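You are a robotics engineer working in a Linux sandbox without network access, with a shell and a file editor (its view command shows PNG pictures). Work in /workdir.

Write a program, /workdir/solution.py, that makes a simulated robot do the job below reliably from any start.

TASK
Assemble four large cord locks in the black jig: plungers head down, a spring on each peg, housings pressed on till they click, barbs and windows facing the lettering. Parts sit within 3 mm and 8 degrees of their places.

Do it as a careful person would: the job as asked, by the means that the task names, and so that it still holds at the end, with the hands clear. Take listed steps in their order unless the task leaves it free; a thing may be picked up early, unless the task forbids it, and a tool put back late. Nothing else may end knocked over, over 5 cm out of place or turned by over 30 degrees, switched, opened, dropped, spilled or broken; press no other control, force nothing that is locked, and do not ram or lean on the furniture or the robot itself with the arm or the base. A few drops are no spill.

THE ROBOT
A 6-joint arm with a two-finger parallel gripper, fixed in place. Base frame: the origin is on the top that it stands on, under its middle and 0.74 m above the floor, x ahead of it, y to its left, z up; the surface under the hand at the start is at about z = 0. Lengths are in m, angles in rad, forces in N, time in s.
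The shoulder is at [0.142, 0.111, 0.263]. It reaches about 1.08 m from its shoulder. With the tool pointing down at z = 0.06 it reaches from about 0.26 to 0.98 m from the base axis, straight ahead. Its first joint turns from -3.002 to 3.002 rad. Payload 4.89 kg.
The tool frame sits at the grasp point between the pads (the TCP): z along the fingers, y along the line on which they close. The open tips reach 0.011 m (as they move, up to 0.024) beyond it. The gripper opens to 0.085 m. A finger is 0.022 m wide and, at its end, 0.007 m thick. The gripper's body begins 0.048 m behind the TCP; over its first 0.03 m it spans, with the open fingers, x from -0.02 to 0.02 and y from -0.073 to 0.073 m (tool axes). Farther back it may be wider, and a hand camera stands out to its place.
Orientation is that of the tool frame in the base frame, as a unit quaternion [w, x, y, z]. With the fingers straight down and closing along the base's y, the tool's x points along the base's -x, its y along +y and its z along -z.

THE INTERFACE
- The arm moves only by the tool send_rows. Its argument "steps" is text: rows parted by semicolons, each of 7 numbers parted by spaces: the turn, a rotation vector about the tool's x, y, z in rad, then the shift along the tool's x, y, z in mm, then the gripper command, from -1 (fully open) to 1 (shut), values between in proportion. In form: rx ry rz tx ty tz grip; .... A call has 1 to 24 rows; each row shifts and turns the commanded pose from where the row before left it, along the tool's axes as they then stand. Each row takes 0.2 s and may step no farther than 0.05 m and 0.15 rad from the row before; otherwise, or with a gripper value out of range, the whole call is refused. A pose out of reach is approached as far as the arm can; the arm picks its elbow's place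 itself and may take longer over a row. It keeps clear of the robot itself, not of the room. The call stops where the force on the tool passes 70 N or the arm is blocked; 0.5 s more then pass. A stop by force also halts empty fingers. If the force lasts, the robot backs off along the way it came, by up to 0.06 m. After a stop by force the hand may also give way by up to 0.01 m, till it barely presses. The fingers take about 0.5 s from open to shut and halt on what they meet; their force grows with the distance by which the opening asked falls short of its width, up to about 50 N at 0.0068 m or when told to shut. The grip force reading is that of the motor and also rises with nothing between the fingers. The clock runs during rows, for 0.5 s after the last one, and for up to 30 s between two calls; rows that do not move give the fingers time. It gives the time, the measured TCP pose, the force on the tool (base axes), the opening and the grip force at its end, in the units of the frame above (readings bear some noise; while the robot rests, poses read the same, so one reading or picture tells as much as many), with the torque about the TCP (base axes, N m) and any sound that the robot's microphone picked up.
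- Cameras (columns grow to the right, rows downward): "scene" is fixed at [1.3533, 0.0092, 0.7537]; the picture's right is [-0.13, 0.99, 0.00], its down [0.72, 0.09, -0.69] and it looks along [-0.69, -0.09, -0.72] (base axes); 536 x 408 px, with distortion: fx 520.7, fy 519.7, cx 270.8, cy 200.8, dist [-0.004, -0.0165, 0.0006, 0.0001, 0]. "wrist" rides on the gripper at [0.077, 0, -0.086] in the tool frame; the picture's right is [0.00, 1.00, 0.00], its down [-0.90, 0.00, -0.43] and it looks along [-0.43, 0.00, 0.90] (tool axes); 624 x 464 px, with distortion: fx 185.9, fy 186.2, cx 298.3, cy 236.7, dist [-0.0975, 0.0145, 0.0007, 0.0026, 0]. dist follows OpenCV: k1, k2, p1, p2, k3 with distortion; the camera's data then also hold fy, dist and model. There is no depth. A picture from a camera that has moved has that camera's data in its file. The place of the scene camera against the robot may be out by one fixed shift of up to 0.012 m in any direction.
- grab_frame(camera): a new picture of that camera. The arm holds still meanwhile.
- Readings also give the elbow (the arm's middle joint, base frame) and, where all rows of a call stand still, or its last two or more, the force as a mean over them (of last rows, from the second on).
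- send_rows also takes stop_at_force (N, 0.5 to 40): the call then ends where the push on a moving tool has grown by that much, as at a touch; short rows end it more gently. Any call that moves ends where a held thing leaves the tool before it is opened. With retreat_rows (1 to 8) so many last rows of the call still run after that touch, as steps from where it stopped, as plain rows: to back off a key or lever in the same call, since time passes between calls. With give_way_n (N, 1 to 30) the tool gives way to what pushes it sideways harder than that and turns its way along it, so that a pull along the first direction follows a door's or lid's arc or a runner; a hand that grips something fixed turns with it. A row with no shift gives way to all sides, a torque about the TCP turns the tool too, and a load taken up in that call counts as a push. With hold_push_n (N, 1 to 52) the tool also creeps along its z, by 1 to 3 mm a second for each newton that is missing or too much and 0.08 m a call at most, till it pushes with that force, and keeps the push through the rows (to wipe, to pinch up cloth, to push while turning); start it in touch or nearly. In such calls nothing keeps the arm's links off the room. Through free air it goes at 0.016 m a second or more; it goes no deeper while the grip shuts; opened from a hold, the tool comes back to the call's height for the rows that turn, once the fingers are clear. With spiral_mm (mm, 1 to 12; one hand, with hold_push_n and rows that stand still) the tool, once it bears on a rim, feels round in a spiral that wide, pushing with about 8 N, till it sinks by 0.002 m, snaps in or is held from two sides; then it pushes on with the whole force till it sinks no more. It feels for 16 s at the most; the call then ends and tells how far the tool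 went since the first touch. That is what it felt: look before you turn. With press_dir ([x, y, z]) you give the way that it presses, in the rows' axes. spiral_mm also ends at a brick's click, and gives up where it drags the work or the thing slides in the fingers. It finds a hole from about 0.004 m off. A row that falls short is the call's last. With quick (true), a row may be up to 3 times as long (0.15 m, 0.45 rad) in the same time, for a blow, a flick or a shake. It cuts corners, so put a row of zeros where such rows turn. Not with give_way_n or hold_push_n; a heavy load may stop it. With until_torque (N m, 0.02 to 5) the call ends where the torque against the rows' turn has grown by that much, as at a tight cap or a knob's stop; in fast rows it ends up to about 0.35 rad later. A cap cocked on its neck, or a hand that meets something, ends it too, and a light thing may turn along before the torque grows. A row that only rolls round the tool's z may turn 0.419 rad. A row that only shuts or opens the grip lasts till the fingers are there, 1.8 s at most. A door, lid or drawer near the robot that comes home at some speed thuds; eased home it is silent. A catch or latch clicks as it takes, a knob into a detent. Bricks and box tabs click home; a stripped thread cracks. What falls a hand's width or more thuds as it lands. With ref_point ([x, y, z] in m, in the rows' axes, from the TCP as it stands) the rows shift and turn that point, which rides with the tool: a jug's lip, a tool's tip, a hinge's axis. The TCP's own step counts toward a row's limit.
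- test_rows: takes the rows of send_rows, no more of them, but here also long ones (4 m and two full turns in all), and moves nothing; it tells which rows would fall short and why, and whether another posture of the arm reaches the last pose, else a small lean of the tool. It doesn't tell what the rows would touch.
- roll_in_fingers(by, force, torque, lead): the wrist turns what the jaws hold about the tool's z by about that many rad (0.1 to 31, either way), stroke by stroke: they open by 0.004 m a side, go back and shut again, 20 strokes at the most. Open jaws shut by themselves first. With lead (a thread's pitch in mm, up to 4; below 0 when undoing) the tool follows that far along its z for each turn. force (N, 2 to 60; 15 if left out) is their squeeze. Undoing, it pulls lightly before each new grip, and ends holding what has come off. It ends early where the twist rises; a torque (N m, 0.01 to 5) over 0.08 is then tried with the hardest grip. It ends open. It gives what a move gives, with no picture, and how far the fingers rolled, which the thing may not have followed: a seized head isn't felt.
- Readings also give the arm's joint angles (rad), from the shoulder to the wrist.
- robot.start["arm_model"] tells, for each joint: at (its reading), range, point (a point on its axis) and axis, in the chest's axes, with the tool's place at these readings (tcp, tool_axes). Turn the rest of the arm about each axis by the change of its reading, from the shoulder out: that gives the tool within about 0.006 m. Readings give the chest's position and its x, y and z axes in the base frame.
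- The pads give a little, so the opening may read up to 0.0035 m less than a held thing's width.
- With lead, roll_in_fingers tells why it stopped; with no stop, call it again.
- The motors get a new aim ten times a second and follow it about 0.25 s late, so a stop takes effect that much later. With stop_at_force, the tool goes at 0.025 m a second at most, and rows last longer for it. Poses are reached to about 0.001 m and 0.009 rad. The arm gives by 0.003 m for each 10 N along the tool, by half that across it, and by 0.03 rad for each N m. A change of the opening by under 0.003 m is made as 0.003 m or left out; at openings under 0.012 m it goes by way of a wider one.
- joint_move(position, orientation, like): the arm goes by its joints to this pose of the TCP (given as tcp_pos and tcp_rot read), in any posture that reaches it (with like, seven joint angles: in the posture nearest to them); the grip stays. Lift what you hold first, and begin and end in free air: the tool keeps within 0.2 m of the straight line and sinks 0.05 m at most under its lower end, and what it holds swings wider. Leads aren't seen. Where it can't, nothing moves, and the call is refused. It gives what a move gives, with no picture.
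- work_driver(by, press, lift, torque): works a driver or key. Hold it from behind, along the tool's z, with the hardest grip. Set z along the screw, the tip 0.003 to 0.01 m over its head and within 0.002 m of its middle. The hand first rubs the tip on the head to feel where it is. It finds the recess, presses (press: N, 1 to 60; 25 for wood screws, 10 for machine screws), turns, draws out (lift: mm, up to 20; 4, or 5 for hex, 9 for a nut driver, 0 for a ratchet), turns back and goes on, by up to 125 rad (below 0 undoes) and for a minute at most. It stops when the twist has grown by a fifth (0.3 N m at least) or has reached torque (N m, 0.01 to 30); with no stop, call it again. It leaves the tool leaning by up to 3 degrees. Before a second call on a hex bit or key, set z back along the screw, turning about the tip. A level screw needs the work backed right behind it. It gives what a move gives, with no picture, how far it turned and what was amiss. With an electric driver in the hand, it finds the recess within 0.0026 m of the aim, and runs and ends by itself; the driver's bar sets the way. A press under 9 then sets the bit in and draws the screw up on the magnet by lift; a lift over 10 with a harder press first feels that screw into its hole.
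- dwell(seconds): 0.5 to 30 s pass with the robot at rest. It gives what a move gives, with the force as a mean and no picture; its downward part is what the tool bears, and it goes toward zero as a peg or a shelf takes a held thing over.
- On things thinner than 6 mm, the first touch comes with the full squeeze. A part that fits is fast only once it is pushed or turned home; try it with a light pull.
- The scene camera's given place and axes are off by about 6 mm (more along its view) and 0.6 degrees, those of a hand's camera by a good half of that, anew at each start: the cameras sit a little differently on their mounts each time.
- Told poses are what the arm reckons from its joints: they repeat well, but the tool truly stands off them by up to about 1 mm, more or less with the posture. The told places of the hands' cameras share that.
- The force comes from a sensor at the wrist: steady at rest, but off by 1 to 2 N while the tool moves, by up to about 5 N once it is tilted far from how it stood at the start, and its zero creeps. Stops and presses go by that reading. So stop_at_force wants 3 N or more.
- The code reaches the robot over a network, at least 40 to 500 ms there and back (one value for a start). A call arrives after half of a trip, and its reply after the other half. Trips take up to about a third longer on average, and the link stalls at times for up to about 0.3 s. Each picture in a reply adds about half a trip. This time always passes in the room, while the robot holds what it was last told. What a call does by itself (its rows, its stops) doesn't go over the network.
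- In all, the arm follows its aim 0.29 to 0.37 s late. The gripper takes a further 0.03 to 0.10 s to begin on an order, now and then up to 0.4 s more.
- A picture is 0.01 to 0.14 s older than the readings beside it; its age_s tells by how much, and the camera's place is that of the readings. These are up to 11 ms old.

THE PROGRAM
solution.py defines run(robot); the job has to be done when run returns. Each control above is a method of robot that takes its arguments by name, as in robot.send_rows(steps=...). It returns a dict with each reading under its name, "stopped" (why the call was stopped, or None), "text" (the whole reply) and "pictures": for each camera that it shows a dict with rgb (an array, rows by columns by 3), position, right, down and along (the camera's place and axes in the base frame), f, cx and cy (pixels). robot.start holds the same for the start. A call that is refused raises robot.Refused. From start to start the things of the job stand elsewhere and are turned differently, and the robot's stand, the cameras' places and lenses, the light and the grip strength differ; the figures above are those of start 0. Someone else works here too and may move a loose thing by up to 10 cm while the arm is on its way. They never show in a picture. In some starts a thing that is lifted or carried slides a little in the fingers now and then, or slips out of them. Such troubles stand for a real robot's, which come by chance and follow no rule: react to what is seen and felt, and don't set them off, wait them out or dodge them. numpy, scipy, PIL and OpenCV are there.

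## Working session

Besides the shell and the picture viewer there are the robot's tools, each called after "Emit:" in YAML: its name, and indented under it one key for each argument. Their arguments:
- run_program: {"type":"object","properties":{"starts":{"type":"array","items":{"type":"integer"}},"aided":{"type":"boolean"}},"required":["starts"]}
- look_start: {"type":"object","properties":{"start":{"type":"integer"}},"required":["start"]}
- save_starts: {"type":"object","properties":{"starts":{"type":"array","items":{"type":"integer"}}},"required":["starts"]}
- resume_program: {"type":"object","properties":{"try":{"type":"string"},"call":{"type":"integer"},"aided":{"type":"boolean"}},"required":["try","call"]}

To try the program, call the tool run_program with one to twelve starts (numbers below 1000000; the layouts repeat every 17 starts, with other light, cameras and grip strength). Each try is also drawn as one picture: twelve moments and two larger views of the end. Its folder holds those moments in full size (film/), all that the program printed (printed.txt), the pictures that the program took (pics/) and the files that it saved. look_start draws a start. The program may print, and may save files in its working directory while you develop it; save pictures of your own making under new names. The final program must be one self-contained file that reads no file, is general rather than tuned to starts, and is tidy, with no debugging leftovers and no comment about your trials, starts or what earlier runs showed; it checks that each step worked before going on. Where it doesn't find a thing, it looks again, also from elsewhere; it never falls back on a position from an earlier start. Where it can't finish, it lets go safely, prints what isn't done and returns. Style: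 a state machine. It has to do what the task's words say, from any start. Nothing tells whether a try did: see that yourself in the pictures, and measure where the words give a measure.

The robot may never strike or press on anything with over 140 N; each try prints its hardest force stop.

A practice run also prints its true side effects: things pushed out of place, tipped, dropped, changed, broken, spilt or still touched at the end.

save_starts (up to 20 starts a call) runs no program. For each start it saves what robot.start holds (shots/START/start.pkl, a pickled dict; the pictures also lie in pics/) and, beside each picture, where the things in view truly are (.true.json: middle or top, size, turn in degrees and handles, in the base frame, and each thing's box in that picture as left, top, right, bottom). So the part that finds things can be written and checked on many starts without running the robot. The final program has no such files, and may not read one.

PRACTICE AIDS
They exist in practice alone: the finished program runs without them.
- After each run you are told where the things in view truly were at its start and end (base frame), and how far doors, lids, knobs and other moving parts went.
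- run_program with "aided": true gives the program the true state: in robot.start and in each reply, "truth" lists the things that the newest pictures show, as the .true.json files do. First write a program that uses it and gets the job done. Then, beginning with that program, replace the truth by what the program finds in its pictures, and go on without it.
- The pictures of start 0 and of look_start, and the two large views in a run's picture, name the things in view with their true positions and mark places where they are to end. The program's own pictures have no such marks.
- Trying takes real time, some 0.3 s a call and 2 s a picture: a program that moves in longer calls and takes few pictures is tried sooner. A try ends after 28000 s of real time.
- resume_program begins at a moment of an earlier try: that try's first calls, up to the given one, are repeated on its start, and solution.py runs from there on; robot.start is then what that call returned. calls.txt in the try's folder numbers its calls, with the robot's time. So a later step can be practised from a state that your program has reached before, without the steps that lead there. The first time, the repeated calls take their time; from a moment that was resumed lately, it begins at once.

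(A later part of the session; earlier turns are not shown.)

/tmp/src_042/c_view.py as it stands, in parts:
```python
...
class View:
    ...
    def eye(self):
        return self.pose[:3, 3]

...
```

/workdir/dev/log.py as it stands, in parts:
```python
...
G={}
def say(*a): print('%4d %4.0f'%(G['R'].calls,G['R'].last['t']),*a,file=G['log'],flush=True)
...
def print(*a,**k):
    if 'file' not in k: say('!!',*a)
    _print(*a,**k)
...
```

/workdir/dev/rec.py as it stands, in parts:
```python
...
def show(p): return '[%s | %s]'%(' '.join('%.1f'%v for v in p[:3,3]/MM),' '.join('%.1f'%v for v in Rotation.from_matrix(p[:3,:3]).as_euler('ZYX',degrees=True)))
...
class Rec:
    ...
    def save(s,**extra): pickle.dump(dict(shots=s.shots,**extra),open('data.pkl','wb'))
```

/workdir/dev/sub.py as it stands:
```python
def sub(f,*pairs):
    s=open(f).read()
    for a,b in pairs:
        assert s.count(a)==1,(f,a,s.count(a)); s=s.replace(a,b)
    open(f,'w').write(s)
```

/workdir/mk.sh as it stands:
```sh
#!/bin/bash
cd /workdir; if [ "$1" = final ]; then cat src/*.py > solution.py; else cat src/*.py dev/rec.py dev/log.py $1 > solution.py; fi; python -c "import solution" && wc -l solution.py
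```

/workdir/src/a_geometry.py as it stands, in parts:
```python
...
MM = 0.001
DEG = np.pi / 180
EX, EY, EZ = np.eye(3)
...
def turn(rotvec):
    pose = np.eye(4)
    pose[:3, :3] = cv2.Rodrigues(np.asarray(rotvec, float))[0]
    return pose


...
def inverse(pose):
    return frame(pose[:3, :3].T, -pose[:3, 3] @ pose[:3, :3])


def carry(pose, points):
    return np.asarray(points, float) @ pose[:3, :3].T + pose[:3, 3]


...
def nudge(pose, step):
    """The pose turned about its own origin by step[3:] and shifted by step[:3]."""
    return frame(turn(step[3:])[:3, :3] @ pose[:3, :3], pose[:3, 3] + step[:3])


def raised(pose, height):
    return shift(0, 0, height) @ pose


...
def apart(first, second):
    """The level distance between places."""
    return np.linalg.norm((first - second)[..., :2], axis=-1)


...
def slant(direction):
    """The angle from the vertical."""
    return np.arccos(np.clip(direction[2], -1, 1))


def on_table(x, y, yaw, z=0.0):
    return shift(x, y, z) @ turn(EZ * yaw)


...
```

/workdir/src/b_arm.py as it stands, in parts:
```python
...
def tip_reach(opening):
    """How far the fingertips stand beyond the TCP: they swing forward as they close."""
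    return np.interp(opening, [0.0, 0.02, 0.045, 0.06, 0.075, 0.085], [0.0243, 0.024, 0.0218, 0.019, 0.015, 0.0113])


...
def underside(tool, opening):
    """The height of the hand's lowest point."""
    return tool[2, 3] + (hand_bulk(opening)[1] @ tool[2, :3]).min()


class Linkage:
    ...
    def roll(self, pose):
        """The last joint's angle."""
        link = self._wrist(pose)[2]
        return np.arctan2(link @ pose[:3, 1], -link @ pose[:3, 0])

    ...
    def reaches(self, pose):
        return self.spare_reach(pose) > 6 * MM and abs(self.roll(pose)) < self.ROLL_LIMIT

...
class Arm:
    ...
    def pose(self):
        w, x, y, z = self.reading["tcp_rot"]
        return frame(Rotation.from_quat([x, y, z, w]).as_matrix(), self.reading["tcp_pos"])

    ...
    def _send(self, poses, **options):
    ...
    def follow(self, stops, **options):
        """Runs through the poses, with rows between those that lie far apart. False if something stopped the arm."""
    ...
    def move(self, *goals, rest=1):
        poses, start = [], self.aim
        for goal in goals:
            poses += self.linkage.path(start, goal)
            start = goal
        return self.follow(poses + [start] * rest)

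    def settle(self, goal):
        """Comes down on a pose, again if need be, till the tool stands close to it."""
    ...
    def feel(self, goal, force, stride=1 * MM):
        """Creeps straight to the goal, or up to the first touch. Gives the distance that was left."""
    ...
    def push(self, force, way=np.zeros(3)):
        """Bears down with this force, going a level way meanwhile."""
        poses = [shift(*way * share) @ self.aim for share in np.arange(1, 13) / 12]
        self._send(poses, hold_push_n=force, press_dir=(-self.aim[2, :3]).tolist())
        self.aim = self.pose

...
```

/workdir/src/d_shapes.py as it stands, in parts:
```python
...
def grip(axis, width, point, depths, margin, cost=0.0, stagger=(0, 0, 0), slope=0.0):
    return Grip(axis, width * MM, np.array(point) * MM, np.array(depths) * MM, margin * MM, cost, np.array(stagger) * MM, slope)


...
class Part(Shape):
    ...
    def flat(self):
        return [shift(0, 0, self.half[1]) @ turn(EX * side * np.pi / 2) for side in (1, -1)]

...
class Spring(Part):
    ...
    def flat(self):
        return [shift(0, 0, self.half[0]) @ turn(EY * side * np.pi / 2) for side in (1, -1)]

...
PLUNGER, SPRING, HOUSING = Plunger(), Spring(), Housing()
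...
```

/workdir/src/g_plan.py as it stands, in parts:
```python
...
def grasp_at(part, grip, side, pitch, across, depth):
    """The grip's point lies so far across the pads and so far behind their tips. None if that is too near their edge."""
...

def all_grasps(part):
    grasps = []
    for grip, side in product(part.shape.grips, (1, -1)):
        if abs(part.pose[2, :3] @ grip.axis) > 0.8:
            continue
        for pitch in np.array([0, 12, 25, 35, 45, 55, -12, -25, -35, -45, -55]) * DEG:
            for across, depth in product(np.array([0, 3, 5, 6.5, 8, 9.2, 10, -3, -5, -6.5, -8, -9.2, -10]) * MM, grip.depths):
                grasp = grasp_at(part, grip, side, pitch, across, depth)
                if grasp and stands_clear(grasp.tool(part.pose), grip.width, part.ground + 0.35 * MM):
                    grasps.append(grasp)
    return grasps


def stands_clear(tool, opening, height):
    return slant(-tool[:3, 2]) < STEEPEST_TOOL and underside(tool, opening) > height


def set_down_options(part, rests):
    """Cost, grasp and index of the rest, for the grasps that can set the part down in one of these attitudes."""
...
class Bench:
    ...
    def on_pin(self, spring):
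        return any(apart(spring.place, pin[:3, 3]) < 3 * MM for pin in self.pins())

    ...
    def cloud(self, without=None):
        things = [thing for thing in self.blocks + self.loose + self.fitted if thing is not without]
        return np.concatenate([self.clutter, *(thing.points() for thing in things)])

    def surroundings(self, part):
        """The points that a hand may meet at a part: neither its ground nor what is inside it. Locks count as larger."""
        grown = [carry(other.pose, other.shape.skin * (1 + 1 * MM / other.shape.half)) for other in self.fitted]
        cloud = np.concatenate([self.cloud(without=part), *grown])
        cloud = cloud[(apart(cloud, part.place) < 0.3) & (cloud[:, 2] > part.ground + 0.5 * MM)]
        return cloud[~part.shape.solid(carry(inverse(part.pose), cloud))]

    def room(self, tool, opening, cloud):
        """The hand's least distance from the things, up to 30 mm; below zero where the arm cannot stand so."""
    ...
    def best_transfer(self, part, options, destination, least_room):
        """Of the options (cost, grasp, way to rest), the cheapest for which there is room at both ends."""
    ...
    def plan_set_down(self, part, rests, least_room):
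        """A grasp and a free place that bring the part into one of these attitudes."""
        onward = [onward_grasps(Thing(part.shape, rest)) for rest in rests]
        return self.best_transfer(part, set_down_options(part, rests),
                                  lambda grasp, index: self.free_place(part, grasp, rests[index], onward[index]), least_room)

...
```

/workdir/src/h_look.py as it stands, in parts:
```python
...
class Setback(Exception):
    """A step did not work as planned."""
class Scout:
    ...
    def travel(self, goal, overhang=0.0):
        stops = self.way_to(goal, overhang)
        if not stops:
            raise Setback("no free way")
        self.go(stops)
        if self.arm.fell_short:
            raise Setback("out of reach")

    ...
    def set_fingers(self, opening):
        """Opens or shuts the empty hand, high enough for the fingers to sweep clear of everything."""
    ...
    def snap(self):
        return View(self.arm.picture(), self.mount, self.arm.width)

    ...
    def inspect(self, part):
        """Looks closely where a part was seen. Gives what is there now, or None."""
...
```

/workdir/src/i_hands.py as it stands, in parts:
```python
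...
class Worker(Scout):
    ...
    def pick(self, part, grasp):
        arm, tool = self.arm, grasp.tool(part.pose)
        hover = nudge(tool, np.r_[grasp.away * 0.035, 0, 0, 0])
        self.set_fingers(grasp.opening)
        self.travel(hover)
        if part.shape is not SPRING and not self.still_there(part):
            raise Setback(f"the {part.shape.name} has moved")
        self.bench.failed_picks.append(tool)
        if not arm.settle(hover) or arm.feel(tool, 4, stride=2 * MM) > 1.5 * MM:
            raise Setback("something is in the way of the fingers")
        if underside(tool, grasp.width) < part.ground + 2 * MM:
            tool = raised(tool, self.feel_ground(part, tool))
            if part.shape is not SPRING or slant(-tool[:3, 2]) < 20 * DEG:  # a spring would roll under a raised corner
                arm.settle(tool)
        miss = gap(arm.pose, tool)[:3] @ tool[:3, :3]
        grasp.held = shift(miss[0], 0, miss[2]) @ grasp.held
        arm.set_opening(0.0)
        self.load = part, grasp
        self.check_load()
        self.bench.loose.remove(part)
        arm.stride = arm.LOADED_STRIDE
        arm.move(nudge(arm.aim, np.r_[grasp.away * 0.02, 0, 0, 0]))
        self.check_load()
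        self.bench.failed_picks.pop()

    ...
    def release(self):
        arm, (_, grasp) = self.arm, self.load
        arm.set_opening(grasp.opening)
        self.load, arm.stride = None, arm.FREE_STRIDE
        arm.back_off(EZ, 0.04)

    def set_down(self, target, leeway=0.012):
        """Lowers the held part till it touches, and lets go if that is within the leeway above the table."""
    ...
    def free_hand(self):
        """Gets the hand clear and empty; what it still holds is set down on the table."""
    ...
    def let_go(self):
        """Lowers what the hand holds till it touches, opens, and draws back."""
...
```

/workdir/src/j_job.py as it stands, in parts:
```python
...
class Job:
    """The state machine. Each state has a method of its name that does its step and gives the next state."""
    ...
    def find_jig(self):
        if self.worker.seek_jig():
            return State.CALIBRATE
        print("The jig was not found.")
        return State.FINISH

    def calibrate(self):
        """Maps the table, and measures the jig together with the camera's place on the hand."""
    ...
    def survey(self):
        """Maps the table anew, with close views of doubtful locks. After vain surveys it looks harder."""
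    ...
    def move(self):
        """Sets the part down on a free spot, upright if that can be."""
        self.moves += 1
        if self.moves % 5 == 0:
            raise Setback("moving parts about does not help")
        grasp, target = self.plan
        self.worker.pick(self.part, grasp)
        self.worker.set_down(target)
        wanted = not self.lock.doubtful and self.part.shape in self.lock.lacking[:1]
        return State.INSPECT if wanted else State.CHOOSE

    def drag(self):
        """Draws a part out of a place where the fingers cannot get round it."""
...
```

```bash
cd /workdir && ls runs | tail -8; awk '$1>=730 && $1<=1470' runs/052_start201/log.txt | grep -v '== survey\|== review\|== recover\|^ *[0-9]* *[0-9]* \[' | grep -A7 'insp spring' | grep -v '^--' | cut -c1-200 | head -90
```

```text
050_start121
051_start121
052_start200
052_start201
052_start202
052_start203
052_start204
052_start205
 738 1325 insp spring [582.9 -121.4 2.2 | 108.6 90.0 0.0] 0.69 lead 2.6 gr 0 true [ 583 -121    2] y-161 t90 d[ 0.1  0.4 -0.2]
 738 1325 == move 3 spring
 738 1325 pick w4.3 o16.3 tilt 0 camz 0.00 held [5.0 0.0 23.0 | 0.0 -90.0 0.0] under 1.0
 745 1345    feel left 2.4 under -0.1 xy [0.22 0.09] F [1.1 0.2 0.4] 
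 751 1354    STOP stopped in row 1: the force on the tool passed its limit at 70 N (the readings are from after the stop); the commanded pose is now the measured one [] w 0.0 None
 751 1354 !! move: the spring is not in the fingers as it should be
 760 1366 NEW large lock spring [0.559, -0.132, 0.002] 20.0 90
 781 1409 seated plunger True [-0.6 -0.4 -0.2 | 0.1 0.1 -0.5] 0.72 lead 2.2 true [ 625 -245   28] y180 t0 d[ 0.3 -0.1 -0.1]
 838 1504 insp spring [558.6 -132.4 2.2 | 111.9 90.0 0.0] 0.74 lead 3.0 gr 0 true [ 559 -132    2] y20 t90 d[ 0.4  0.4 -0.2]
 838 1504 == move 3 spring
 838 1504 pick w4.3 o16.3 tilt 0 camz 0.00 held [5.0 0.0 23.0 | 0.0 -90.0 0.0] under 1.0
 845 1525    feel left 2.7 under 0.1 xy [ 0.34 -0.06] F [ 0.3 -0.3 -0.1] 
 847 1528 !! move: the spring is not in the fingers as it should be
 856 1541 NEW large lock spring [0.564, -0.132, 0.002] -158.0 90
 877 1584 seated plunger True [-0.5 -0.3 -0.3 | 0.2 0.1 -0.5] 0.72 lead 2.4 true [ 625 -245   28] y180 t0 d[ 0.4 -0.  -0.1]
 884 1596    feel left 3.8 under 47.2 xy [0.24 0.14] F [0.  0.  0.9] 
 937 1683 insp spring [563.6 -131.8 2.2 | 112.9 90.0 0.0] 0.77 lead 1.9 gr 0 true [ 564 -132    2] y-158 t90 d[ 0.4 -0.2 -0.2]
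 937 1683 == move 3 spring
 937 1683 pick w4.3 o16.3 tilt 0 camz 0.00 held [13.0 0.0 23.0 | 0.0 -90.0 0.0] under 1.0
 945 1706    feel left 2.6 under 0.0 xy [ 0.46 -0.32] F [-0.2 -0.5  0. ] 
 949 1711 !! move: the spring is not in the fingers as it should be
 979 1768 seated plunger True [-0.5 -0.1 -0.3 | 0.0 -0.1 -0.9] 0.71 lead 2.1 true [ 625 -245   28] y180 t0 d[ 0.3  0.2 -0.1]
 988 1784    feel left 3.8 under 47.3 xy [0.04 0.04] F [-0.6 -0.2  0.2] 
 990 1786 seated spring True [0.0 0.0 0.0 | 180.0 0.0 0.0] 1.00 lead 2.1 true [ 780 -246   39] y-90 t0 d[-0.5 -0.5  0.5]
1039 1865 insp spring [563.7 -131.9 2.2 | 114.2 90.0 0.0] 0.73 lead 2.0 gr 0 true [ 564 -132    2] y-157 t90 d[ 0.3 -0.1 -0.2]
1039 1865 == move 3 spring
1039 1865 pick w4.3 o16.3 tilt 0 camz -0.00 held [16.2 0.0 23.0 | 0.0 -90.0 0.0] under 1.0
1046 1888    feel left 2.8 under 0.2 xy [ 0.06 -0.42] F [1.  0.5 0.3] 
1049 1892 !! move: the spring is not in the fingers as it should be
1060 1908 NEW large lock spring [0.57, -0.131, 0.002] 22.0 90
1079 1948 seated plunger True [-0.6 -0.3 -0.3 | -0.1 0.1 -0.7] 0.69 lead 2.5 true [ 625 -245   28] y180 t0 d[ 0.3 -0.  -0. ]
1086 1962    feel left 3.7 under 47.1 xy [ 0.14 -0.16] F [-0.2  0.   0. ] 
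1151 2074 insp spring [570.2 -131.8 2.2 | 113.3 90.0 0.0] 0.70 lead 2.7 gr 0 true [ 570 -131    2] y22 t90 d[-0.2  0.8 -0.2]
1151 2074 == move 3 spring
1151 2074 !! move: moving parts about does not help
1176 2126 seated plunger True [-0.6 -0.1 -0.2 | -0.1 0.0 -0.9] 0.74 lead 2.6 true [ 625 -245   28] y180 t0 d[ 0.2  0.1 -0.1]
1183 2140    feel left 3.9 under 47.4 xy [0.24 0.34] F [ 0.2  0.8 -0.1] 
1185 2142 seated spring True [0.2 -0.0 0.0 | 180.0 0.0 0.0] 1.00 lead 2.6 true [ 781 -246   39] y-90 t0 d[ 0.5 -0.5  0.5]
1193 2152 seated plunger True [-0.4 0.1 -0.3 | 0.7 0.1 -0.7] 0.68 lead 2.5 true [ 781 -246   28] y180 t0 d[ 0.4 -0.5 -0. ]
1201 2166    feel left 4.0 under 47.4 xy [ 0.36 -0.  ] F [-1.   0.5  0.1] 
1239 2228 insp spring [570.2 -131.4 2.2 | 113.6 90.0 0.0] 0.75 lead 2.4 gr 0 true [ 570 -131    2] y22 t90 d[-0.2  0.4 -0.2]
1239 2228 == move 3 spring
1239 2228 pick w4.3 o16.3 tilt 0 camz 0.00 held [15.0 0.0 23.0 | 0.0 -90.0 0.0] under 1.0
1249 2256    feel left 2.7 under 0.1 xy [0.3  0.26] F [-0.5  0.1  0.4] 
1255 2264    STOP stopped in row 1: the force on the tool passed its limit at 70 N (the readings are from after the stop); the commanded pose is now the measured one [] w 0.0 None
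1255 2264 !! move: the spring is not in the fingers as it should be
1285 2321 seated plunger True [-0.5 -0.2 -0.5 | 0.1 -0.0 -1.0] 0.71 lead 2.3 true [ 625 -245   28] y180 t0 d[0.4 0.1 0.1]
1293 2336    feel left 3.8 under 47.2 xy [ 0.24 -0.26] F [-0.4  1.   0.1] 
1345 2421 insp spring [573.1 -132.4 2.2 | 88.4 90.0 0.0] 0.69 lead 2.1 gr 0 true [ 573 -132    2] y-3 t90 d[-0.1  0.4 -0.2]
1345 2421 == move 3 spring
1345 2421 pick w4.3 o16.3 tilt 0 camz 0.00 held [16.2 0.0 23.0 | 0.0 -90.0 0.0] under 1.0
1355 2450    feel left 2.8 under 0.3 xy [-0.13 -0.1 ] F [-0.8  1.  -0.6] 
1358 2454    STOP stopped in row 1: the force on the tool passed its limit at 70 N (the readings are from after the stop); the commanded pose is now the measured one [] w 0.0 None
1358 2454 !! move: the spring is not in the fingers as it should be
1371 2471 NEW large lock spring [0.574, -0.133, 0.002] -4.0 90
1388 2511 seated plunger True [-0.6 -0.4 -0.3 | 0.1 -0.0 -0.9] 0.73 lead 1.9 true [ 625 -245   28] y180 t0 d[ 0.2 -0.1 -0. ]
1454 2624 insp spring [574.3 -133.2 2.2 | 86.6 90.0 0.0] 0.72 lead 2.6 gr 0 true [ 574 -133    2] y-4 t90 d[-0.3  0.2 -0.2]
1454 2624 == move 3 spring
1454 2624 pick w4.3 o16.3 tilt 0 camz 0.00 held [16.2 0.0 23.0 | 0.0 -90.0 0.0] under 1.0
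1461 2656    feel left 2.6 under 0.0 xy [ 0.05 -0.29] F [-0.9  0.5 -0.7] 
1469 2666    lifted w 4.3 [574.6 -133.1 22.8 | 86.4 90.0 0.0] true [ 575 -133   24] y-5 t90 d[0.4 0.1 1.2]
```

```bash
cd /workdir
cat > dev/x_vert.py <<'EOF'


def run(robot):
    R=G['R']=Rec(robot); G['log']=open('log.txt','w'); job=Job(R); w=job.worker; b=job.bench; arm=job.arm
    job.find_jig(); job.calibrate()
    rng=np.random.default_rng(SEED); res={}
    def lay(p,gr):
        for _ in range(60):
            t=on_table(*b.spots[rng.choice(np.argsort(apart(b.spots,b.jig.place+np.array([-.1,.17,0])))[:40])][:2],rng.uniform(-3.1,3.1))
            for rest in SPRING.flat():
                tool=gr.tool(t@rest)
                if stands_clear(tool,gr.width,-1.3*MM) and all(b.room(raised(tool,h),gr.width+12*MM,b.cloud(p))>.01 for h in(0,.05,.09)) and abs(arm.linkage.roll(tool))<2:
                    return w.set_down(t@rest)
        raise Setback('no lay')
    p=None
    for n in range(N):
        try:
            if p is None:
                p=w.inspect([q for q in b.loose if q.shape is SPRING and b.on_pin(q)][0])
                gr,t=b.plan_set_down(p,SPRING.flat(),0); w.pick(p,gr); lay(p,gr)
            T=[t for t in (w.snap() and R.truth) if t['name']=='large lock spring' and t['centre'][2]<.012]
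            if T: p.pose[:2,3]=min(T,key=lambda t:apart(p.place,np.array(t['centre'])))['centre'][:2]
            if p not in b.loose: b.loose.append(p)
            p=w.inspect(p)
            if p is None or p.upright: p=None; continue
            var=VAR[n%len(VAR)]; kind,pitch,op,mode=var
            base=p.pose; opts=[]
            for tw,side,sg,ac in product((np.eye(4),turn(EY*np.pi)),(1,-1),(1,-1),(1,-1)):
                p.pose=base@tw
                pt=carry(inverse(p.pose),carry(p.pose,(0,0,(4 if pitch else 0)*MM))-EZ*1.8*MM)/MM
                g=grasp_at(p,grip(EY,4.3,pt,[.01],0) if kind=='side' else grip(EZ,18,pt,[.01],0),side,sg*pitch*DEG,ac*10.99*MM if pitch else 0.0,.01*MM); g.opening=op*MM; t=g.tool(p.pose)
                if underside(t,g.width)>.3*MM and b.room(t,g.opening,b.surroundings(p))>2*MM and arm.linkage.reaches(raised(t,.08)): opts.append((abs(arm.linkage.roll(t)),g,p.pose))
            if not opts: say('noopt'); p.pose=base; continue
            _,gr,p.pose=min(opts,key=lambda o:o[0]); tool=gr.tool(p.pose); u0=underside(tool,gr.width)
            hover=nudge(tool,np.r_[gr.away*.035,0,0,0]); w.set_fingers(gr.opening); w.travel(hover); arm.settle(hover); arm.feel(tool,4,stride=2*MM)
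            arm.feel(raised(tool,-2.9*MM),3); ex=underside(arm.pose,gr.opening); f0=arm.force; opt={}
            if isinstance(mode,float): arm.settle(raised(tool,ex+mode*MM-u0))
            elif mode=='push': arm.push(3)
            elif mode=='pushclose': arm.push(3); opt=dict(hold_push_n=3,press_dir=list(-arm.pose[2,:3]))
            u=underside(arm.pose,gr.opening); f1=arm.force
            arm.opening=0.0
            if opt: arm._send([arm.aim]*4,**opt); arm.aim=arm.pose
            else: arm.follow([arm.aim])
            wd=arm.width; f2=arm.force; st=arm.reading['stopped']
            w.load=p,gr; b.loose.remove(p); arm.stride=arm.LOADED_STRIDE; arm.move(raised(arm.aim,.02)); ok=int(abs(arm.width-gr.width)<1.5*MM)
            say('RESULT',n,var,ok,'w %.1f %.1f'%(wd/MM,arm.width/MM),'touch %.2f under %.2f'%(ex/MM,u/MM),'Fz',f0[2],f1[2],f2[2],(st or '')[:70]); res.setdefault(var,[]).append(ok if not st else 'FS%d'%ok)
            if ok: lay(p,gr)
            else: w.release()
        except Setback as e:
            say('!!',e); w.let_go(); p=None
        except IndexError: break
    for k,v in res.items(): print(k,v)
    R.save(mount=w.mount.offset,jig=b.jig.pose,area=w.area,walls=[(x.pose,x.half) for x in b.walls],start={k:v for k,v in robot.start.items() if k!='pictures'})

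SEED,N=2,56
VAR=[('side',0,16.3,1.0),('side',0,16.3,0.3),('side',0,16.3,'stay'),('side',0,16.3,'push'),('side',0,16.3,'pushclose'),('side',12,16.3,'stay'),('end',0,30,0.7)]
EOF
./mk.sh dev/x_vert.py
```

```text
2594 solution.py
```

Emit:
run_program:
  starts: [76]
  aided: true

```text
start 76: the program ran to its end; ended at 3226 s after 1586 calls; force stops 7, the hardest at 70 N; side effects: none; picture: runs/053_start76/film.png
truly, at the start (base frame, m): large lock plunger middle [0.715, 0.05, 0.012], turned 157.0 degrees; large lock spring middle [0.629, -0.018, 0.023], turned 178.0 degrees; large lock plunger middle [0.976, -0.055, 0.012], turned 114.0 degrees; large lock spring middle [0.591, -0.017, 0.023], turned 178.0 degrees; large lock plunger middle [0.502, -0.28, 0.012], turned 10.0 degrees; large lock spring middle [0.553, -0.016, 0.023], turned 178.0 degrees; large lock plunger middle [0.715, -0.099, 0.012], turned 119.0 degrees; large lock spring middle [0.515, -0.015, 0.023], turned 178.0 degrees; large lock housing middle [0.928, 0.005, 0.007], turned -84.0 degrees; large lock housing middle [0.639, -0.103, 0.007], turned 91.0 degrees; large lock housing middle [0.564, -0.252, 0.007], turned 171.0 degrees; large lock housing middle [0.851, 0.019, 0.007], turned 164.0 degrees; yellow cord tip middle [0.435, -0.164, 0.006], turned 180.0 degrees; housing rack middle [0.703, -0.235, 0.011], turned 180.0 degrees; spring rack middle [0.572, -0.017, 0.011], turned 178.0 degrees; yellow cord tip middle [0.394, -0.164, 0.006], turned -180.0 degrees
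truly, at the end (base frame, m): large lock plunger middle [0.715, 0.05, 0.012], turned 157.0 degrees; large lock spring middle [0.665, 0.09, 0.002], turned -125.0 degrees; large lock plunger middle [0.976, -0.055, 0.012], turned 114.0 degrees; large lock spring middle [0.592, -0.017, 0.023], turned 178.0 degrees; large lock plunger middle [0.502, -0.28, 0.012], turned 10.0 degrees; large lock spring middle [0.554, -0.016, 0.023], turned 178.0 degrees; large lock plunger middle [0.715, -0.099, 0.012], turned 119.0 degrees; large lock spring middle [0.516, -0.015, 0.023], turned 178.0 degrees; large lock housing middle [0.928, 0.005, 0.007], turned -84.0 degrees; large lock housing middle [0.639, -0.103, 0.007], turned 91.0 degrees; large lock housing middle [0.564, -0.252, 0.007], turned 171.0 degrees; large lock housing middle [0.851, 0.019, 0.007], turned 164.0 degrees; spring rack middle [0.573, -0.017, 0.011], turned 178.0 degrees; plunger rack middle [0.808, -0.05, 0.007], turned 180.0 degrees; yellow drawcord middle [0.415, -0.078, 0.003]; housing rack middle [0.703, -0.235, 0.011], turned 180.0 degrees
('side', 0, 16.3, 1.0) [0, 'FS0', 0, 'FS0', 'FS0', 'FS0', 1, 0]
('side', 0, 16.3, 0.3) [0, 'FS0', 1, 1, 'FS0', 1, 1, 'FS0']
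('side', 0, 16.3, 'stay') [1, 1, 0, 'FS1', 'FS0', 1, 1, 1]
('side', 0, 16.3, 'push') [1, 1, 'FS0', 1, 1, 0, 1, 1]
('side', 0, 16.3, 'pushclose') [1, 1, 1, 1, 1, 1, 1, 0]
('side', 12, 16.3, 'stay') [1, 1, 1, 1, 1, 1, 1, 1]
('end', 0, 30, 0.7) [1, 1, 1, 1, 1, 1, 1, 1]
```

```bash
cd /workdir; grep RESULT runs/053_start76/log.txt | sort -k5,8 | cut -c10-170
```

```text
 RESULT 6 ('end', 0, 30, 0.7) 1 w 17.5 17.5 touch 0.33 under 2.33 Fz 0.8 0.1 0.8 
 RESULT 13 ('end', 0, 30, 0.7) 1 w 17.5 17.5 touch 0.38 under 1.68 Fz 1.3 0.3 0.6 
 RESULT 20 ('end', 0, 30, 0.7) 1 w 17.5 17.5 touch 0.43 under 2.03 Fz 1.2 0.1 0.4 
 RESULT 27 ('end', 0, 30, 0.7) 1 w 17.5 17.5 touch 0.23 under 2.23 Fz 1.3 0.3 0.7 
 RESULT 34 ('end', 0, 30, 0.7) 1 w 17.5 17.5 touch 0.53 under 1.64 Fz 0.7 0.4 0.5 
 RESULT 41 ('end', 0, 30, 0.7) 1 w 17.5 17.5 touch 0.43 under 2.17 Fz 0.8 0.1 0.3 
 RESULT 48 ('end', 0, 30, 0.7) 1 w 17.5 17.5 touch 0.73 under 2.23 Fz 1.3 0.4 0.9 
 RESULT 55 ('end', 0, 30, 0.7) 1 w 17.5 17.5 touch 0.47 under 2.05 Fz 0.9 0.0 0.2 
 RESULT 3 ('side', 0, 16.3, 'push') 1 w 4.6 4.6 touch 0.23 under 0.13 Fz 0.1 2.7 3.2 
 RESULT 10 ('side', 0, 16.3, 'push') 1 w 4.9 4.9 touch 0.04 under 0.04 Fz 0.8 3.6 0.2 
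 RESULT 17 ('side', 0, 16.3, 'push') 0 w 6.1 0.0 touch 0.44 under 0.44 Fz 1.0 1.1 0.5 stopped in row 1: the force on the tool passed its limit at 70 N (the 
 RESULT 24 ('side', 0, 16.3, 'push') 1 w 4.6 4.6 touch 0.21 under 0.21 Fz 0.8 3.3 3.1 
 RESULT 31 ('side', 0, 16.3, 'push') 1 w 4.6 4.6 touch 0.24 under 0.24 Fz 1.1 0.8 0.5 
 RESULT 38 ('side', 0, 16.3, 'push') 0 w 2.7 0.0 touch 0.19 under 0.19 Fz 1.0 3.6 8.3 
 RESULT 45 ('side', 0, 16.3, 'push') 1 w 4.6 4.6 touch 0.24 under 0.24 Fz 0.9 3.2 4.3 
 RESULT 52 ('side', 0, 16.3, 'push') 1 w 4.6 4.6 touch 0.19 under 0.19 Fz 0.6 3.3 4.7 
 RESULT 4 ('side', 0, 16.3, 'pushclose') 1 w 4.6 4.6 touch -0.00 under -0.00 Fz 0.5 3.1 2.9 
 RESULT 11 ('side', 0, 16.3, 'pushclose') 1 w 4.9 4.9 touch 0.14 under 0.04 Fz 0.5 2.9 2.7 
 RESULT 18 ('side', 0, 16.3, 'pushclose') 1 w 4.6 4.6 touch 0.24 under 0.24 Fz 1.4 3.9 3.1 
 RESULT 25 ('side', 0, 16.3, 'pushclose') 1 w 4.9 4.9 touch 0.11 under 0.11 Fz 1.7 4.2 1.3 
 RESULT 32 ('side', 0, 16.3, 'pushclose') 1 w 4.6 4.6 touch 0.21 under 0.24 Fz 1.3 3.8 3.9 
 RESULT 39 ('side', 0, 16.3, 'pushclose') 1 w 4.6 4.6 touch 0.11 under 0.11 Fz 0.7 3.0 3.5 
 RESULT 46 ('side', 0, 16.3, 'pushclose') 1 w 4.6 4.6 touch 0.21 under 0.20 Fz 1.0 3.8 3.5 
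 RESULT 53 ('side', 0, 16.3, 'pushclose') 0 w 0.0 0.0 touch 0.27 under 0.17 Fz 0.9 3.1 0.6 
 RESULT 2 ('side', 0, 16.3, 'stay') 1 w 4.6 4.6 touch 0.16 under 0.16 Fz -0.1 -0.1 -0.5 
 RESULT 9 ('side', 0, 16.3, 'stay') 1 w 4.6 4.6 touch 0.32 under 0.32 Fz 1.2 1.2 0.5 
 RESULT 16 ('side', 0, 16.3, 'stay') 0 w 4.6 0.0 touch 0.17 under 0.17 Fz 1.1 1.1 2.6 
 RESULT 23 ('side', 0, 16.3, 'stay') 1 w 4.6 4.6 touch 0.31 under 0.31 Fz 1.1 1.1 0.6 stopped in row 1: the force on the tool passed its limit at 70 N (the 
 RESULT 30 ('side', 0, 16.3, 'stay') 0 w 0.0 0.0 touch 0.24 under 0.24 Fz 0.9 0.9 1.9 stopped in row 1: the force on the tool passed its limit at 70 N (the 
 RESULT 37 ('side', 0, 16.3, 'stay') 1 w 4.6 4.6 touch 0.21 under 0.21 Fz 1.5 1.5 2.4 
 RESULT 44 ('side', 0, 16.3, 'stay') 1 w 4.6 4.6 touch 0.29 under 0.29 Fz 0.9 0.9 2.6 
 RESULT 51 ('side', 0, 16.3, 'stay') 1 w 4.6 4.6 touch 0.17 under 0.17 Fz 1.2 1.2 3.2 
 RESULT 1 ('side', 0, 16.3, 0.3) 0 w 0.0 0.0 touch 0.17 under 0.68 Fz -0.1 0.2 7.8 
 RESULT 8 ('side', 0, 16.3, 0.3) 0 w 0.0 0.0 touch 0.27 under 1.17 Fz 1.0 0.7 4.8 stopped in row 1: the force on the tool passed its limit at 70 N (the 
 RESULT 15 ('side', 0, 16.3, 0.3) 1 w 4.6 4.6 touch 0.06 under 0.61 Fz 0.5 0.6 0.5 
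 RESULT 22 ('side', 0, 16.3, 0.3) 1 w 4.6 4.6 touch 0.17 under 0.31 Fz 1.4 1.0 0.7 
 RESULT 29 ('side', 0, 16.3, 0.3) 0 w 0.0 0.0 touch 0.34 under 1.01 Fz 0.8 -0.1 2.2 stopped in row 1: the force on the tool passed its limit at 70 N (the 
 RESULT 36 ('side', 0, 16.3, 0.3) 1 w 4.6 4.6 touch 0.34 under 0.84 Fz 0.6 0.6 0.8 
 RESULT 43 ('side', 0, 16.3, 0.3) 1 w 4.6 4.6 touch 0.09 under 0.69 Fz 1.0 0.3 2.4 
 RESULT 50 ('side', 0, 16.3, 0.3) 0 w 0.0 0.0 touch 0.39 under 0.71 Fz 1.0 0.8 1.7 stopped in row 1: the held thing left the tool; the commanded pose is 
 RESULT 0 ('side', 0, 16.3, 1.0) 0 w 0.0 0.0 touch 0.11 under 1.29 Fz 0.6 -0.1 7.0 
 RESULT 7 ('side', 0, 16.3, 1.0) 0 w 0.0 0.0 touch 0.14 under 1.39 Fz 0.8 0.5 0.3 stopped in row 1: the held thing left the tool; the commanded pose is 
 RESULT 14 ('side', 0, 16.3, 1.0) 0 w 2.3 0.0 touch 0.31 under 1.61 Fz 1.1 -0.3 3.7 
 RESULT 21 ('side', 0, 16.3, 1.0) 0 w 0.0 0.0 touch 0.21 under 1.21 Fz 0.9 1.0 5.4 stopped in row 1: the force on the tool passed its limit at 70 N (the 
 RESULT 28 ('side', 0, 16.3, 1.0) 0 w 0.0 0.0 touch 0.11 under 1.07 Fz 1.1 0.5 1.0 stopped in row 1: the held thing left the tool; the commanded pose is 
 RESULT 35 ('side', 0, 16.3, 1.0) 0 w 6.1 0.0 touch 0.42 under 1.24 Fz 0.7 0.9 -0.1 stopped in row 1: the force on the tool passed its limit at 70 N (the 
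 RESULT 42 ('side', 0, 16.3, 1.0) 1 w 4.6 4.6 touch 0.29 under 0.89 Fz 1.4 0.8 1.0 
 RESULT 49 ('side', 0, 16.3, 1.0) 0 w 0.0 0.0 touch 0.09 under 1.96 Fz 1.2 0.5 7.3 
 RESULT 5 ('side', 12, 16.3, 'stay') 1 w 4.6 4.6 touch 0.23 under 0.23 Fz 1.3 1.3 1.6 
 RESULT 12 ('side', 12, 16.3, 'stay') 1 w 4.6 4.6 touch 0.30 under 0.30 Fz 0.9 0.9 0.6 
 RESULT 19 ('side', 12, 16.3, 'stay') 1 w 4.6 4.6 touch 0.28 under 0.28 Fz 1.6 1.6 1.2 
 RESULT 26 ('side', 12, 16.3, 'stay') 1 w 4.6 4.6 touch 0.17 under 0.17 Fz 1.3 1.3 3.3 
 RESULT 33 ('side', 12, 16.3, 'stay') 1 w 4.6 4.6 touch 0.24 under 0.24 Fz 0.6 0.6 0.2 
 RESULT 40 ('side', 12, 16.3, 'stay') 1 w 4.9 4.9 touch 0.38 under 0.38 Fz 1.1 1.1 0.4 
 RESULT 47 ('side', 12, 16.3, 'stay') 1 w 4.6 4.6 touch 0.36 under 0.36 Fz 1.3 1.3 3.1 
 RESULT 54 ('side', 12, 16.3, 'stay') 1 w 4.6 4.6 touch 0.29 under 0.29 Fz 1.5 1.5 1.5 
```

```bash
cd /workdir && python - <<'EOF'
exec(open('dev/sub.py').read())
sub('src/g_plan.py',
("""def all_grasps(part):
""","""def rides_over(part, grasp):
    \"\"\"Whether the ends of the pads run close along a spring, so that they would slide over it as they shut.\"\"\"
    return part.shape is SPRING and abs(grasp.held[0, 2]) > np.cos(6 * DEG) and tip_reach(grasp.width) - grasp.held[2, 3] < 3 * MM


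def all_grasps(part):
"""),
("""                if grasp and stands_clear(grasp.tool(part.pose), grip.width, part.ground + 0.35 * MM):
                    grasps.append(grasp)
    return grasps
""","""                if grasp and stands_clear(grasp.tool(part.pose), grip.width, part.ground + 0.35 * MM):
                    grasps.append(grasp)
    return [grasp for grasp in grasps if not rides_over(part, grasp)]
"""))
sub('src/i_hands.py',("slant(-tool[:3, 2]) < 20 * DEG:  # a spring","slant(-tool[:3, 2]) < 10 * DEG:  # a spring"))
sub('src/j_job.py',("""        self.moves += 1
        if self.moves % 5 == 0:
            raise Setback("moving parts about does not help")
        grasp, target = self.plan
        self.worker.pick(self.part, grasp)
        self.worker.set_down(target)
""","""        grasp, target = self.plan
        self.worker.pick(self.part, grasp)
        self.worker.set_down(target)
        self.moves += 1
        if self.moves % 5 == 0:
            raise Setback("moving parts about does not help")
"""))
EOF
cat dev/x_stand.py; cat dev/x_slip.py
```

```text
def run(robot):
    R=G['R']=Rec(robot); G['log']=open('log.txt','w'); job=Job(R); w=job.worker; b=job.bench; arm=job.arm
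    job.find_jig(); job.calibrate()
    rng=np.random.default_rng(1); res=[]
    def lay(p):
        gr,_=b.plan_set_down(p,SPRING.flat(),0); w.pick(p,gr)
        for _ in range(60):
            t=on_table(*b.spots[rng.choice(np.argsort(apart(b.spots,b.jig.place+np.array([-.1,.17,0])))[:40])][:2],rng.uniform(-3.1,3.1))
            for rest in SPRING.flat():
                tool=gr.tool(t@rest)
                if stands_clear(tool,gr.width,-1.3*MM) and all(b.room(raised(tool,h),gr.width+12*MM,b.cloud(p))>.01 for h in(0,.05,.09)) and abs(arm.linkage.roll(tool))<2.5:
                    return w.set_down(t@rest)
        raise Setback('no lay')
    p=None
    for n in range(24):
        try:
            if p is None: p=w.inspect([q for q in b.loose if q.shape is SPRING and b.on_pin(q)][0])
            if p.upright: lay(p); p=w.inspect(p)
            if p is None or p.upright: continue
            gr,t=b.plan_move(p); w.pick(p,gr); w.set_down(t); up=p.upright; t=gr.tool(t)
            p=w.inspect(p); say('RESULT',n,'planned up',up,'tilt %.0f camz %.2f'%(slant(-t[:3,2])/DEG,t[2,0]),'is',p and p.upright); res.append((up,p and p.upright))
        except Setback as e:
            say('!!',e); res.append(str(e)); w.free_hand()
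            T=[t for t in (w.look(arm.pose[:3,3]*(1,1,0),np.array([0,0,.3]),w.handy_yaw(b.jig.pose)) and R.truth) if t['name']=='large lock spring' and t['centre'][2]<.012]
            p=None
            if T: p=Thing(SPRING,shift(*T[0]['centre'])); b.loose.append(p); p=w.inspect(p)
        except IndexError: break
    print(res); R.save(mount=w.mount.offset,jig=b.jig.pose,area=w.area,walls=[(x.pose,x.half) for x in b.walls],start={k:v for k,v in robot.start.items() if k!='pictures'})

SETBACKS=22; MAXCALLS=3800
_S=dict(on=False,n=0,rng=np.random.default_rng())
_ct=Worker.carry_to
def _carry(w,t):
    _S.update(on=True,w=w)
    try: return _ct(w,t)
    finally: _S['on']=False
Worker.carry_to=_carry
_sr=Rec.send_rows
def _rows(s,**k):
    rows=k['steps'].split('; ')
    if not(_S['on'] and _S['n']<7 and len(rows)>3 and _S['rng'].random()<.013*len(rows)): return _sr(s,**k)
    i=_S['rng'].integers(1,len(rows)); w=_S['w']; _S['n']+=1; g=1-2*min(w.arm.width+.012,.085)/.085
    _sr(s,steps='; '.join(rows[:i]+[' '.join(r.split()[:6])+' %.3f'%g for r in rows[i:i+3]]))
    r=dict(_sr(s,steps='0 0 0 0 0 0 1')); r['stopped']='forced drop: the held thing left the tool'
    say('DROP',w.load[0].shape.name,'at',carry(inverse(w.bench.jig.pose),r['tcp_pos'])/MM); return r
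Rec.send_rows=_rows
```

```bash
cd /workdir && cat > dev/x_flat.py <<'EOF'


def run(robot):
    R=G['R']=Rec(robot); G['log']=open('log.txt','w'); job=Job(R); w=job.worker; b=job.bench; arm=job.arm
    job.find_jig(); job.calibrate()
    rng=np.random.default_rng(SEED); res={}
    def lay(p,gr):
        for _ in range(60):
            t=on_table(*b.spots[rng.choice(np.argsort(apart(b.spots,b.jig.place+np.array([-.1,.17,0])))[:40])][:2],rng.uniform(-3.1,3.1))
            for rest in SPRING.flat():
                tool=gr.tool(t@rest)
                if stands_clear(tool,gr.width,-1.3*MM) and all(b.room(raised(tool,h),gr.width+12*MM,b.cloud(p))>.01 for h in(0,.05,.09)) and abs(arm.linkage.roll(tool))<2.5:
                    return w.set_down(t@rest)
        raise Setback('no lay')
    p=None
    for n in range(N):
        try:
            if p is None:
                p=w.inspect([q for q in b.loose if q.shape is SPRING and b.on_pin(q)][0])
                gr,t=b.plan_set_down(p,SPRING.flat(),0); w.pick(p,gr); lay(p,gr)
            T=[t for t in (w.snap() and R.truth) if t['name']=='large lock spring' and t['centre'][2]<.012]
            if T: p.pose[:2,3]=min(T,key=lambda t:apart(p.place,np.array(t['centre'])))['centre'][:2]
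            if p not in b.loose: b.loose.append(p)
            p=w.inspect(p)
            if p is None or p.upright: p=None; continue
            opts=set_down_options(p,SPRING.flat())
            if n%2: opts=[(c+rng.uniform(0,3),g,i) for c,g,i in opts]
            b.failed_picks=[]
            gr,_=b.best_transfer(p,opts,lambda g,i:1,1.5*MM); tool=gr.tool(p.pose)
            key=('w%.0f'%(gr.width/MM),'t%.0f'%(slant(-tool[:3,2])/DEG))
            try: w.pick(p,gr); ok=1
            except Setback as e: ok=0; say('!!',e)
            say('RESULT',n,key,ok,'held',show(gr.held),'under %.1f'%(underside(tool,gr.width)/MM),'w %.1f'%(arm.width/MM)); res.setdefault(key,[]).append(ok)
            if ok: lay(p,gr)
            elif w.load: w.release()
        except Setback as e:
            say('!!',e); w.let_go(); p=None
        except IndexError: break
    for k,v in res.items(): print(k,v)
    R.save(mount=w.mount.offset,jig=b.jig.pose,area=w.area,walls=[(x.pose,x.half) for x in b.walls],start={k:v for k,v in robot.start.items() if k!='pictures'})

SEED,N=3,56
EOF
./mk.sh dev/x_flat.py
```

```text
2585 solution.py
```

Emit:
run_program:
  starts: [201]
  aided: true

```text
start 201: the program ran to its end; ended at 168 s after 91 calls; force stops 0; side effects: none; picture: runs/054_start201/film.png
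truly, at the start (base frame, m): large lock plunger middle [0.897, -0.035, 0.012], turned -136.0 degrees; large lock spring middle [0.681, -0.084, 0.023], turned 174.0 degrees; large lock plunger middle [0.61, -0.387, 0.012], turned 83.0 degrees; large lock spring middle [0.643, -0.08, 0.023], turned 174.0 degrees; large lock plunger middle [0.903, -0.128, 0.012], turned 74.0 degrees; large lock plunger middle [0.489, -0.225, 0.012], turned -166.0 degrees; large lock housing middle [0.581, -0.159, 0.013], turned -83.0 degrees; large lock housing middle [0.468, -0.137, 0.007], turned 65.0 degrees; large lock housing middle [0.772, -0.39, 0.007], turned 153.0 degrees; large lock housing middle [0.574, -0.285, 0.007], turned -148.0 degrees; yellow drawcord middle [0.415, -0.178, 0.003]; yellow cord tip middle [0.435, -0.264, 0.006], turned 180.0 degrees; yellow cord tip middle [0.393, -0.264, 0.006], turned 180.0 degrees; red cord tip middle [0.349, -0.264, 0.006], turned 180.0 degrees; red drawcord middle [0.328, -0.178, 0.003]; red cord tip middle [0.307, -0.264, 0.006], turned 180.0 degrees
truly, at the end (base frame, m): large lock plunger middle [0.897, -0.035, 0.012], turned -136.0 degrees; large lock spring middle [0.559, 0.074, 0.002], turned -149.0 degrees; large lock plunger middle [0.61, -0.387, 0.012], turned 83.0 degrees; large lock spring middle [0.65, -0.086, 0.023], turned 175.0 degrees; large lock plunger middle [0.903, -0.128, 0.012], turned 74.0 degrees; large lock spring middle [0.612, -0.083, 0.023], turned 175.0 degrees; large lock plunger middle [0.489, -0.225, 0.012], turned -166.0 degrees; large lock spring middle [0.574, -0.079, 0.023], turned 175.0 degrees; large lock housing middle [0.581, -0.159, 0.013], turned -83.0 degrees; large lock housing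 middle [0.468, -0.137, 0.007], turned 65.0 degrees; large lock housing middle [0.772, -0.39, 0.007], turned 153.0 degrees; large lock housing middle [0.574, -0.285, 0.007], turned -148.0 degrees; spring rack middle [0.631, -0.084, 0.011], turned 175.0 degrees; plunger rack middle [0.683, -0.148, 0.007], turned -179.0 degrees; yellow drawcord middle [0.415, -0.178, 0.003]; housing rack middle [0.676, -0.31, 0.011], turned -176.0 degrees
```

```bash
cd /workdir && cat runs/054_start201/log.txt | cut -c1-220; cat runs/054_start201/printed.txt; cut -c1-200 runs/054_start201/calls.txt | tail -45
```

```text
   0    0 == find_jig None None
  10   10 == calibrate None None
  41   66 jig [702.1 -245.3 0.0 | 180.0 0.0 0.0] mount [-4.5 1.9 3.0 | 0.2 -0.0 0.0] [('s', 0.9), ('s', 0.9), ('s', 0.9), ('s', 0.9), ('h', 0.81), ('h', 0.88), ('h', 0.74), ('h', 0.83), ('p', 0.7), ('p', 0.66), ('p', 0.8
  47   96 insp spring [680.7 -84.6 23.0 | -95.5 0.0 0.0] 0.90 lead 0.0 gr 14 true [681 -84  23] y174 t0 d[0.3 0.6 0. ]
  47   96 pick w4.3 o16.3 tilt 35 camz -0.57 held [-6.3 -0.0 26.3 | 0.0 35.0 180.0] under 14.8
  54  114    feel left 1.5 under 12.9 xy [ 0.27 -0.11] F [ 1.9 -0.6 -1.8] 
  57  116    lifted w 4.8 [680.6 -83.9 42.3 | -95.7 -0.2 -0.1] true [681 -84  43] y175 t1 d[ 0.4 -0.1  0.7]
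  58  121    STOP stopped in row 22: the held thing left the tool; the commanded pose is now the measured one [] w 0.0 thud
  58  121 !! the part has slipped from the fingers
  60  130    feel left 8.4 under 8.4 xy [-0.6 -0.2] F [-1.  -0.3  1. ] 
  73  147 !! the spring rack is not where it was
  81  156 !! the spring rack is not where it was
  89  165 !! the spring rack is not where it was
47 96.0 s grab_frame
48 97.9 s send_rows
49 99.4 s send_rows
50 105.0 s send_rows
51 106.3 s send_rows
52 107.8 s send_rows
53 112.1 s send_rows
54 113.9 s send_rows
55 115.0 s send_rows
56 116.3 s send_rows
57 116.4 s grab_frame
58 121.3 s send_rows
59 126.9 s send_rows
60 130.3 s send_rows
61 131.4 s send_rows
62 132.5 s send_rows
63 133.6 s send_rows
64 134.7 s send_rows
65 136.0 s send_rows
66 137.4 s send_rows
67 138.9 s send_rows
68 142.8 s send_rows
69 142.9 s grab_frame
70 144.9 s send_rows
71 145.0 s grab_frame
72 147.0 s send_rows
73 147.1 s grab_frame
74 148.3 s send_rows
75 149.6 s send_rows
76 151.9 s send_rows
77 152.2 s grab_frame
78 154.2 s send_rows
79 154.3 s grab_frame
80 156.3 s send_rows
81 156.4 s grab_frame
82 157.6 s send_rows
83 158.9 s send_rows
84 161.2 s send_rows
85 161.3 s grab_frame
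86 163.3 s send_rows
87 163.4 s grab_frame
88 165.4 s send_rows
89 165.5 s grab_frame
90 166.7 s send_rows
91 168.2 s send_rows
```

```bash
cd /workdir && grep -n 'rack' runs/052_start201/log.txt | cut -c1-160 | head -5; python - <<'EOF'
exec(open('dev/sub.py').read())
sub('dev/x_flat.py',("say('!!',e); w.let_go(); p=None","say('!!',e); w.free_hand(); job.survey(); p=None"))
EOF
./mk.sh dev/x_flat.py
```

```text
47: 200  386 NEW pin rack [1.375, -0.141, 0.012] 180.0 0
2585 solution.py
```

Emit:
run_program:
  starts: [201]
  aided: true

```text
start 201: the program ran to its end; ended at 2107 s after 1031 calls; force stops 0; side effects: none; picture: runs/055_start201/film.png
truly, at the start (base frame, m): large lock plunger middle [0.897, -0.035, 0.012], turned -136.0 degrees; large lock spring middle [0.681, -0.084, 0.023], turned 174.0 degrees; large lock plunger middle [0.61, -0.387, 0.012], turned 83.0 degrees; large lock spring middle [0.643, -0.08, 0.023], turned 174.0 degrees; large lock plunger middle [0.903, -0.128, 0.012], turned 74.0 degrees; large lock plunger middle [0.489, -0.225, 0.012], turned -166.0 degrees; large lock housing middle [0.581, -0.159, 0.013], turned -83.0 degrees; large lock housing middle [0.468, -0.137, 0.007], turned 65.0 degrees; large lock housing middle [0.772, -0.39, 0.007], turned 153.0 degrees; large lock housing middle [0.574, -0.285, 0.007], turned -148.0 degrees; yellow drawcord middle [0.415, -0.178, 0.003]; yellow cord tip middle [0.435, -0.264, 0.006], turned 180.0 degrees; yellow cord tip middle [0.393, -0.264, 0.006], turned 180.0 degrees; red cord tip middle [0.349, -0.264, 0.006], turned 180.0 degrees; red drawcord middle [0.328, -0.178, 0.003]; red cord tip middle [0.307, -0.264, 0.006], turned 180.0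 degrees
truly, at the end (base frame, m): large lock plunger middle [0.897, -0.035, 0.012], turned -136.0 degrees; large lock spring middle [0.611, -0.01, 0.002], turned -84.0 degrees; large lock plunger middle [0.61, -0.387, 0.012], turned 83.0 degrees; large lock spring middle [0.608, 0.014, 0.002], turned -137.0 degrees; large lock plunger middle [0.903, -0.128, 0.012], turned 74.0 degrees; large lock plunger middle [0.489, -0.225, 0.012], turned -166.0 degrees; large lock spring middle [0.617, 0.119, 0.002], turned -71.0 degrees; large lock housing middle [0.581, -0.159, 0.013], turned -83.0 degrees; large lock housing middle [0.468, -0.137, 0.007], turned 65.0 degrees; large lock housing middle [0.772, -0.39, 0.007], turned 153.0 degrees; large lock housing middle [0.574, -0.285, 0.007], turned -148.0 degrees; plunger rack middle [0.683, -0.148, 0.007], turned -179.0 degrees; housing rack middle [0.676, -0.31, 0.011], turned -176.0 degrees; spring rack middle [0.628, -0.07, 0.011], turned 167.0 degrees; leaflet middle [0.712, -0.519, 0.133], turned 180.0 degrees
('w4', 't12') [1, 1, 1, 1, 1, 1, 1, 1, 1, 1, 1, 1, 1, 1, 1, 1, 1, 1, 1, 1, 1, 1, 1, 1, 1]
('w4', 't25') [1, 1]
```

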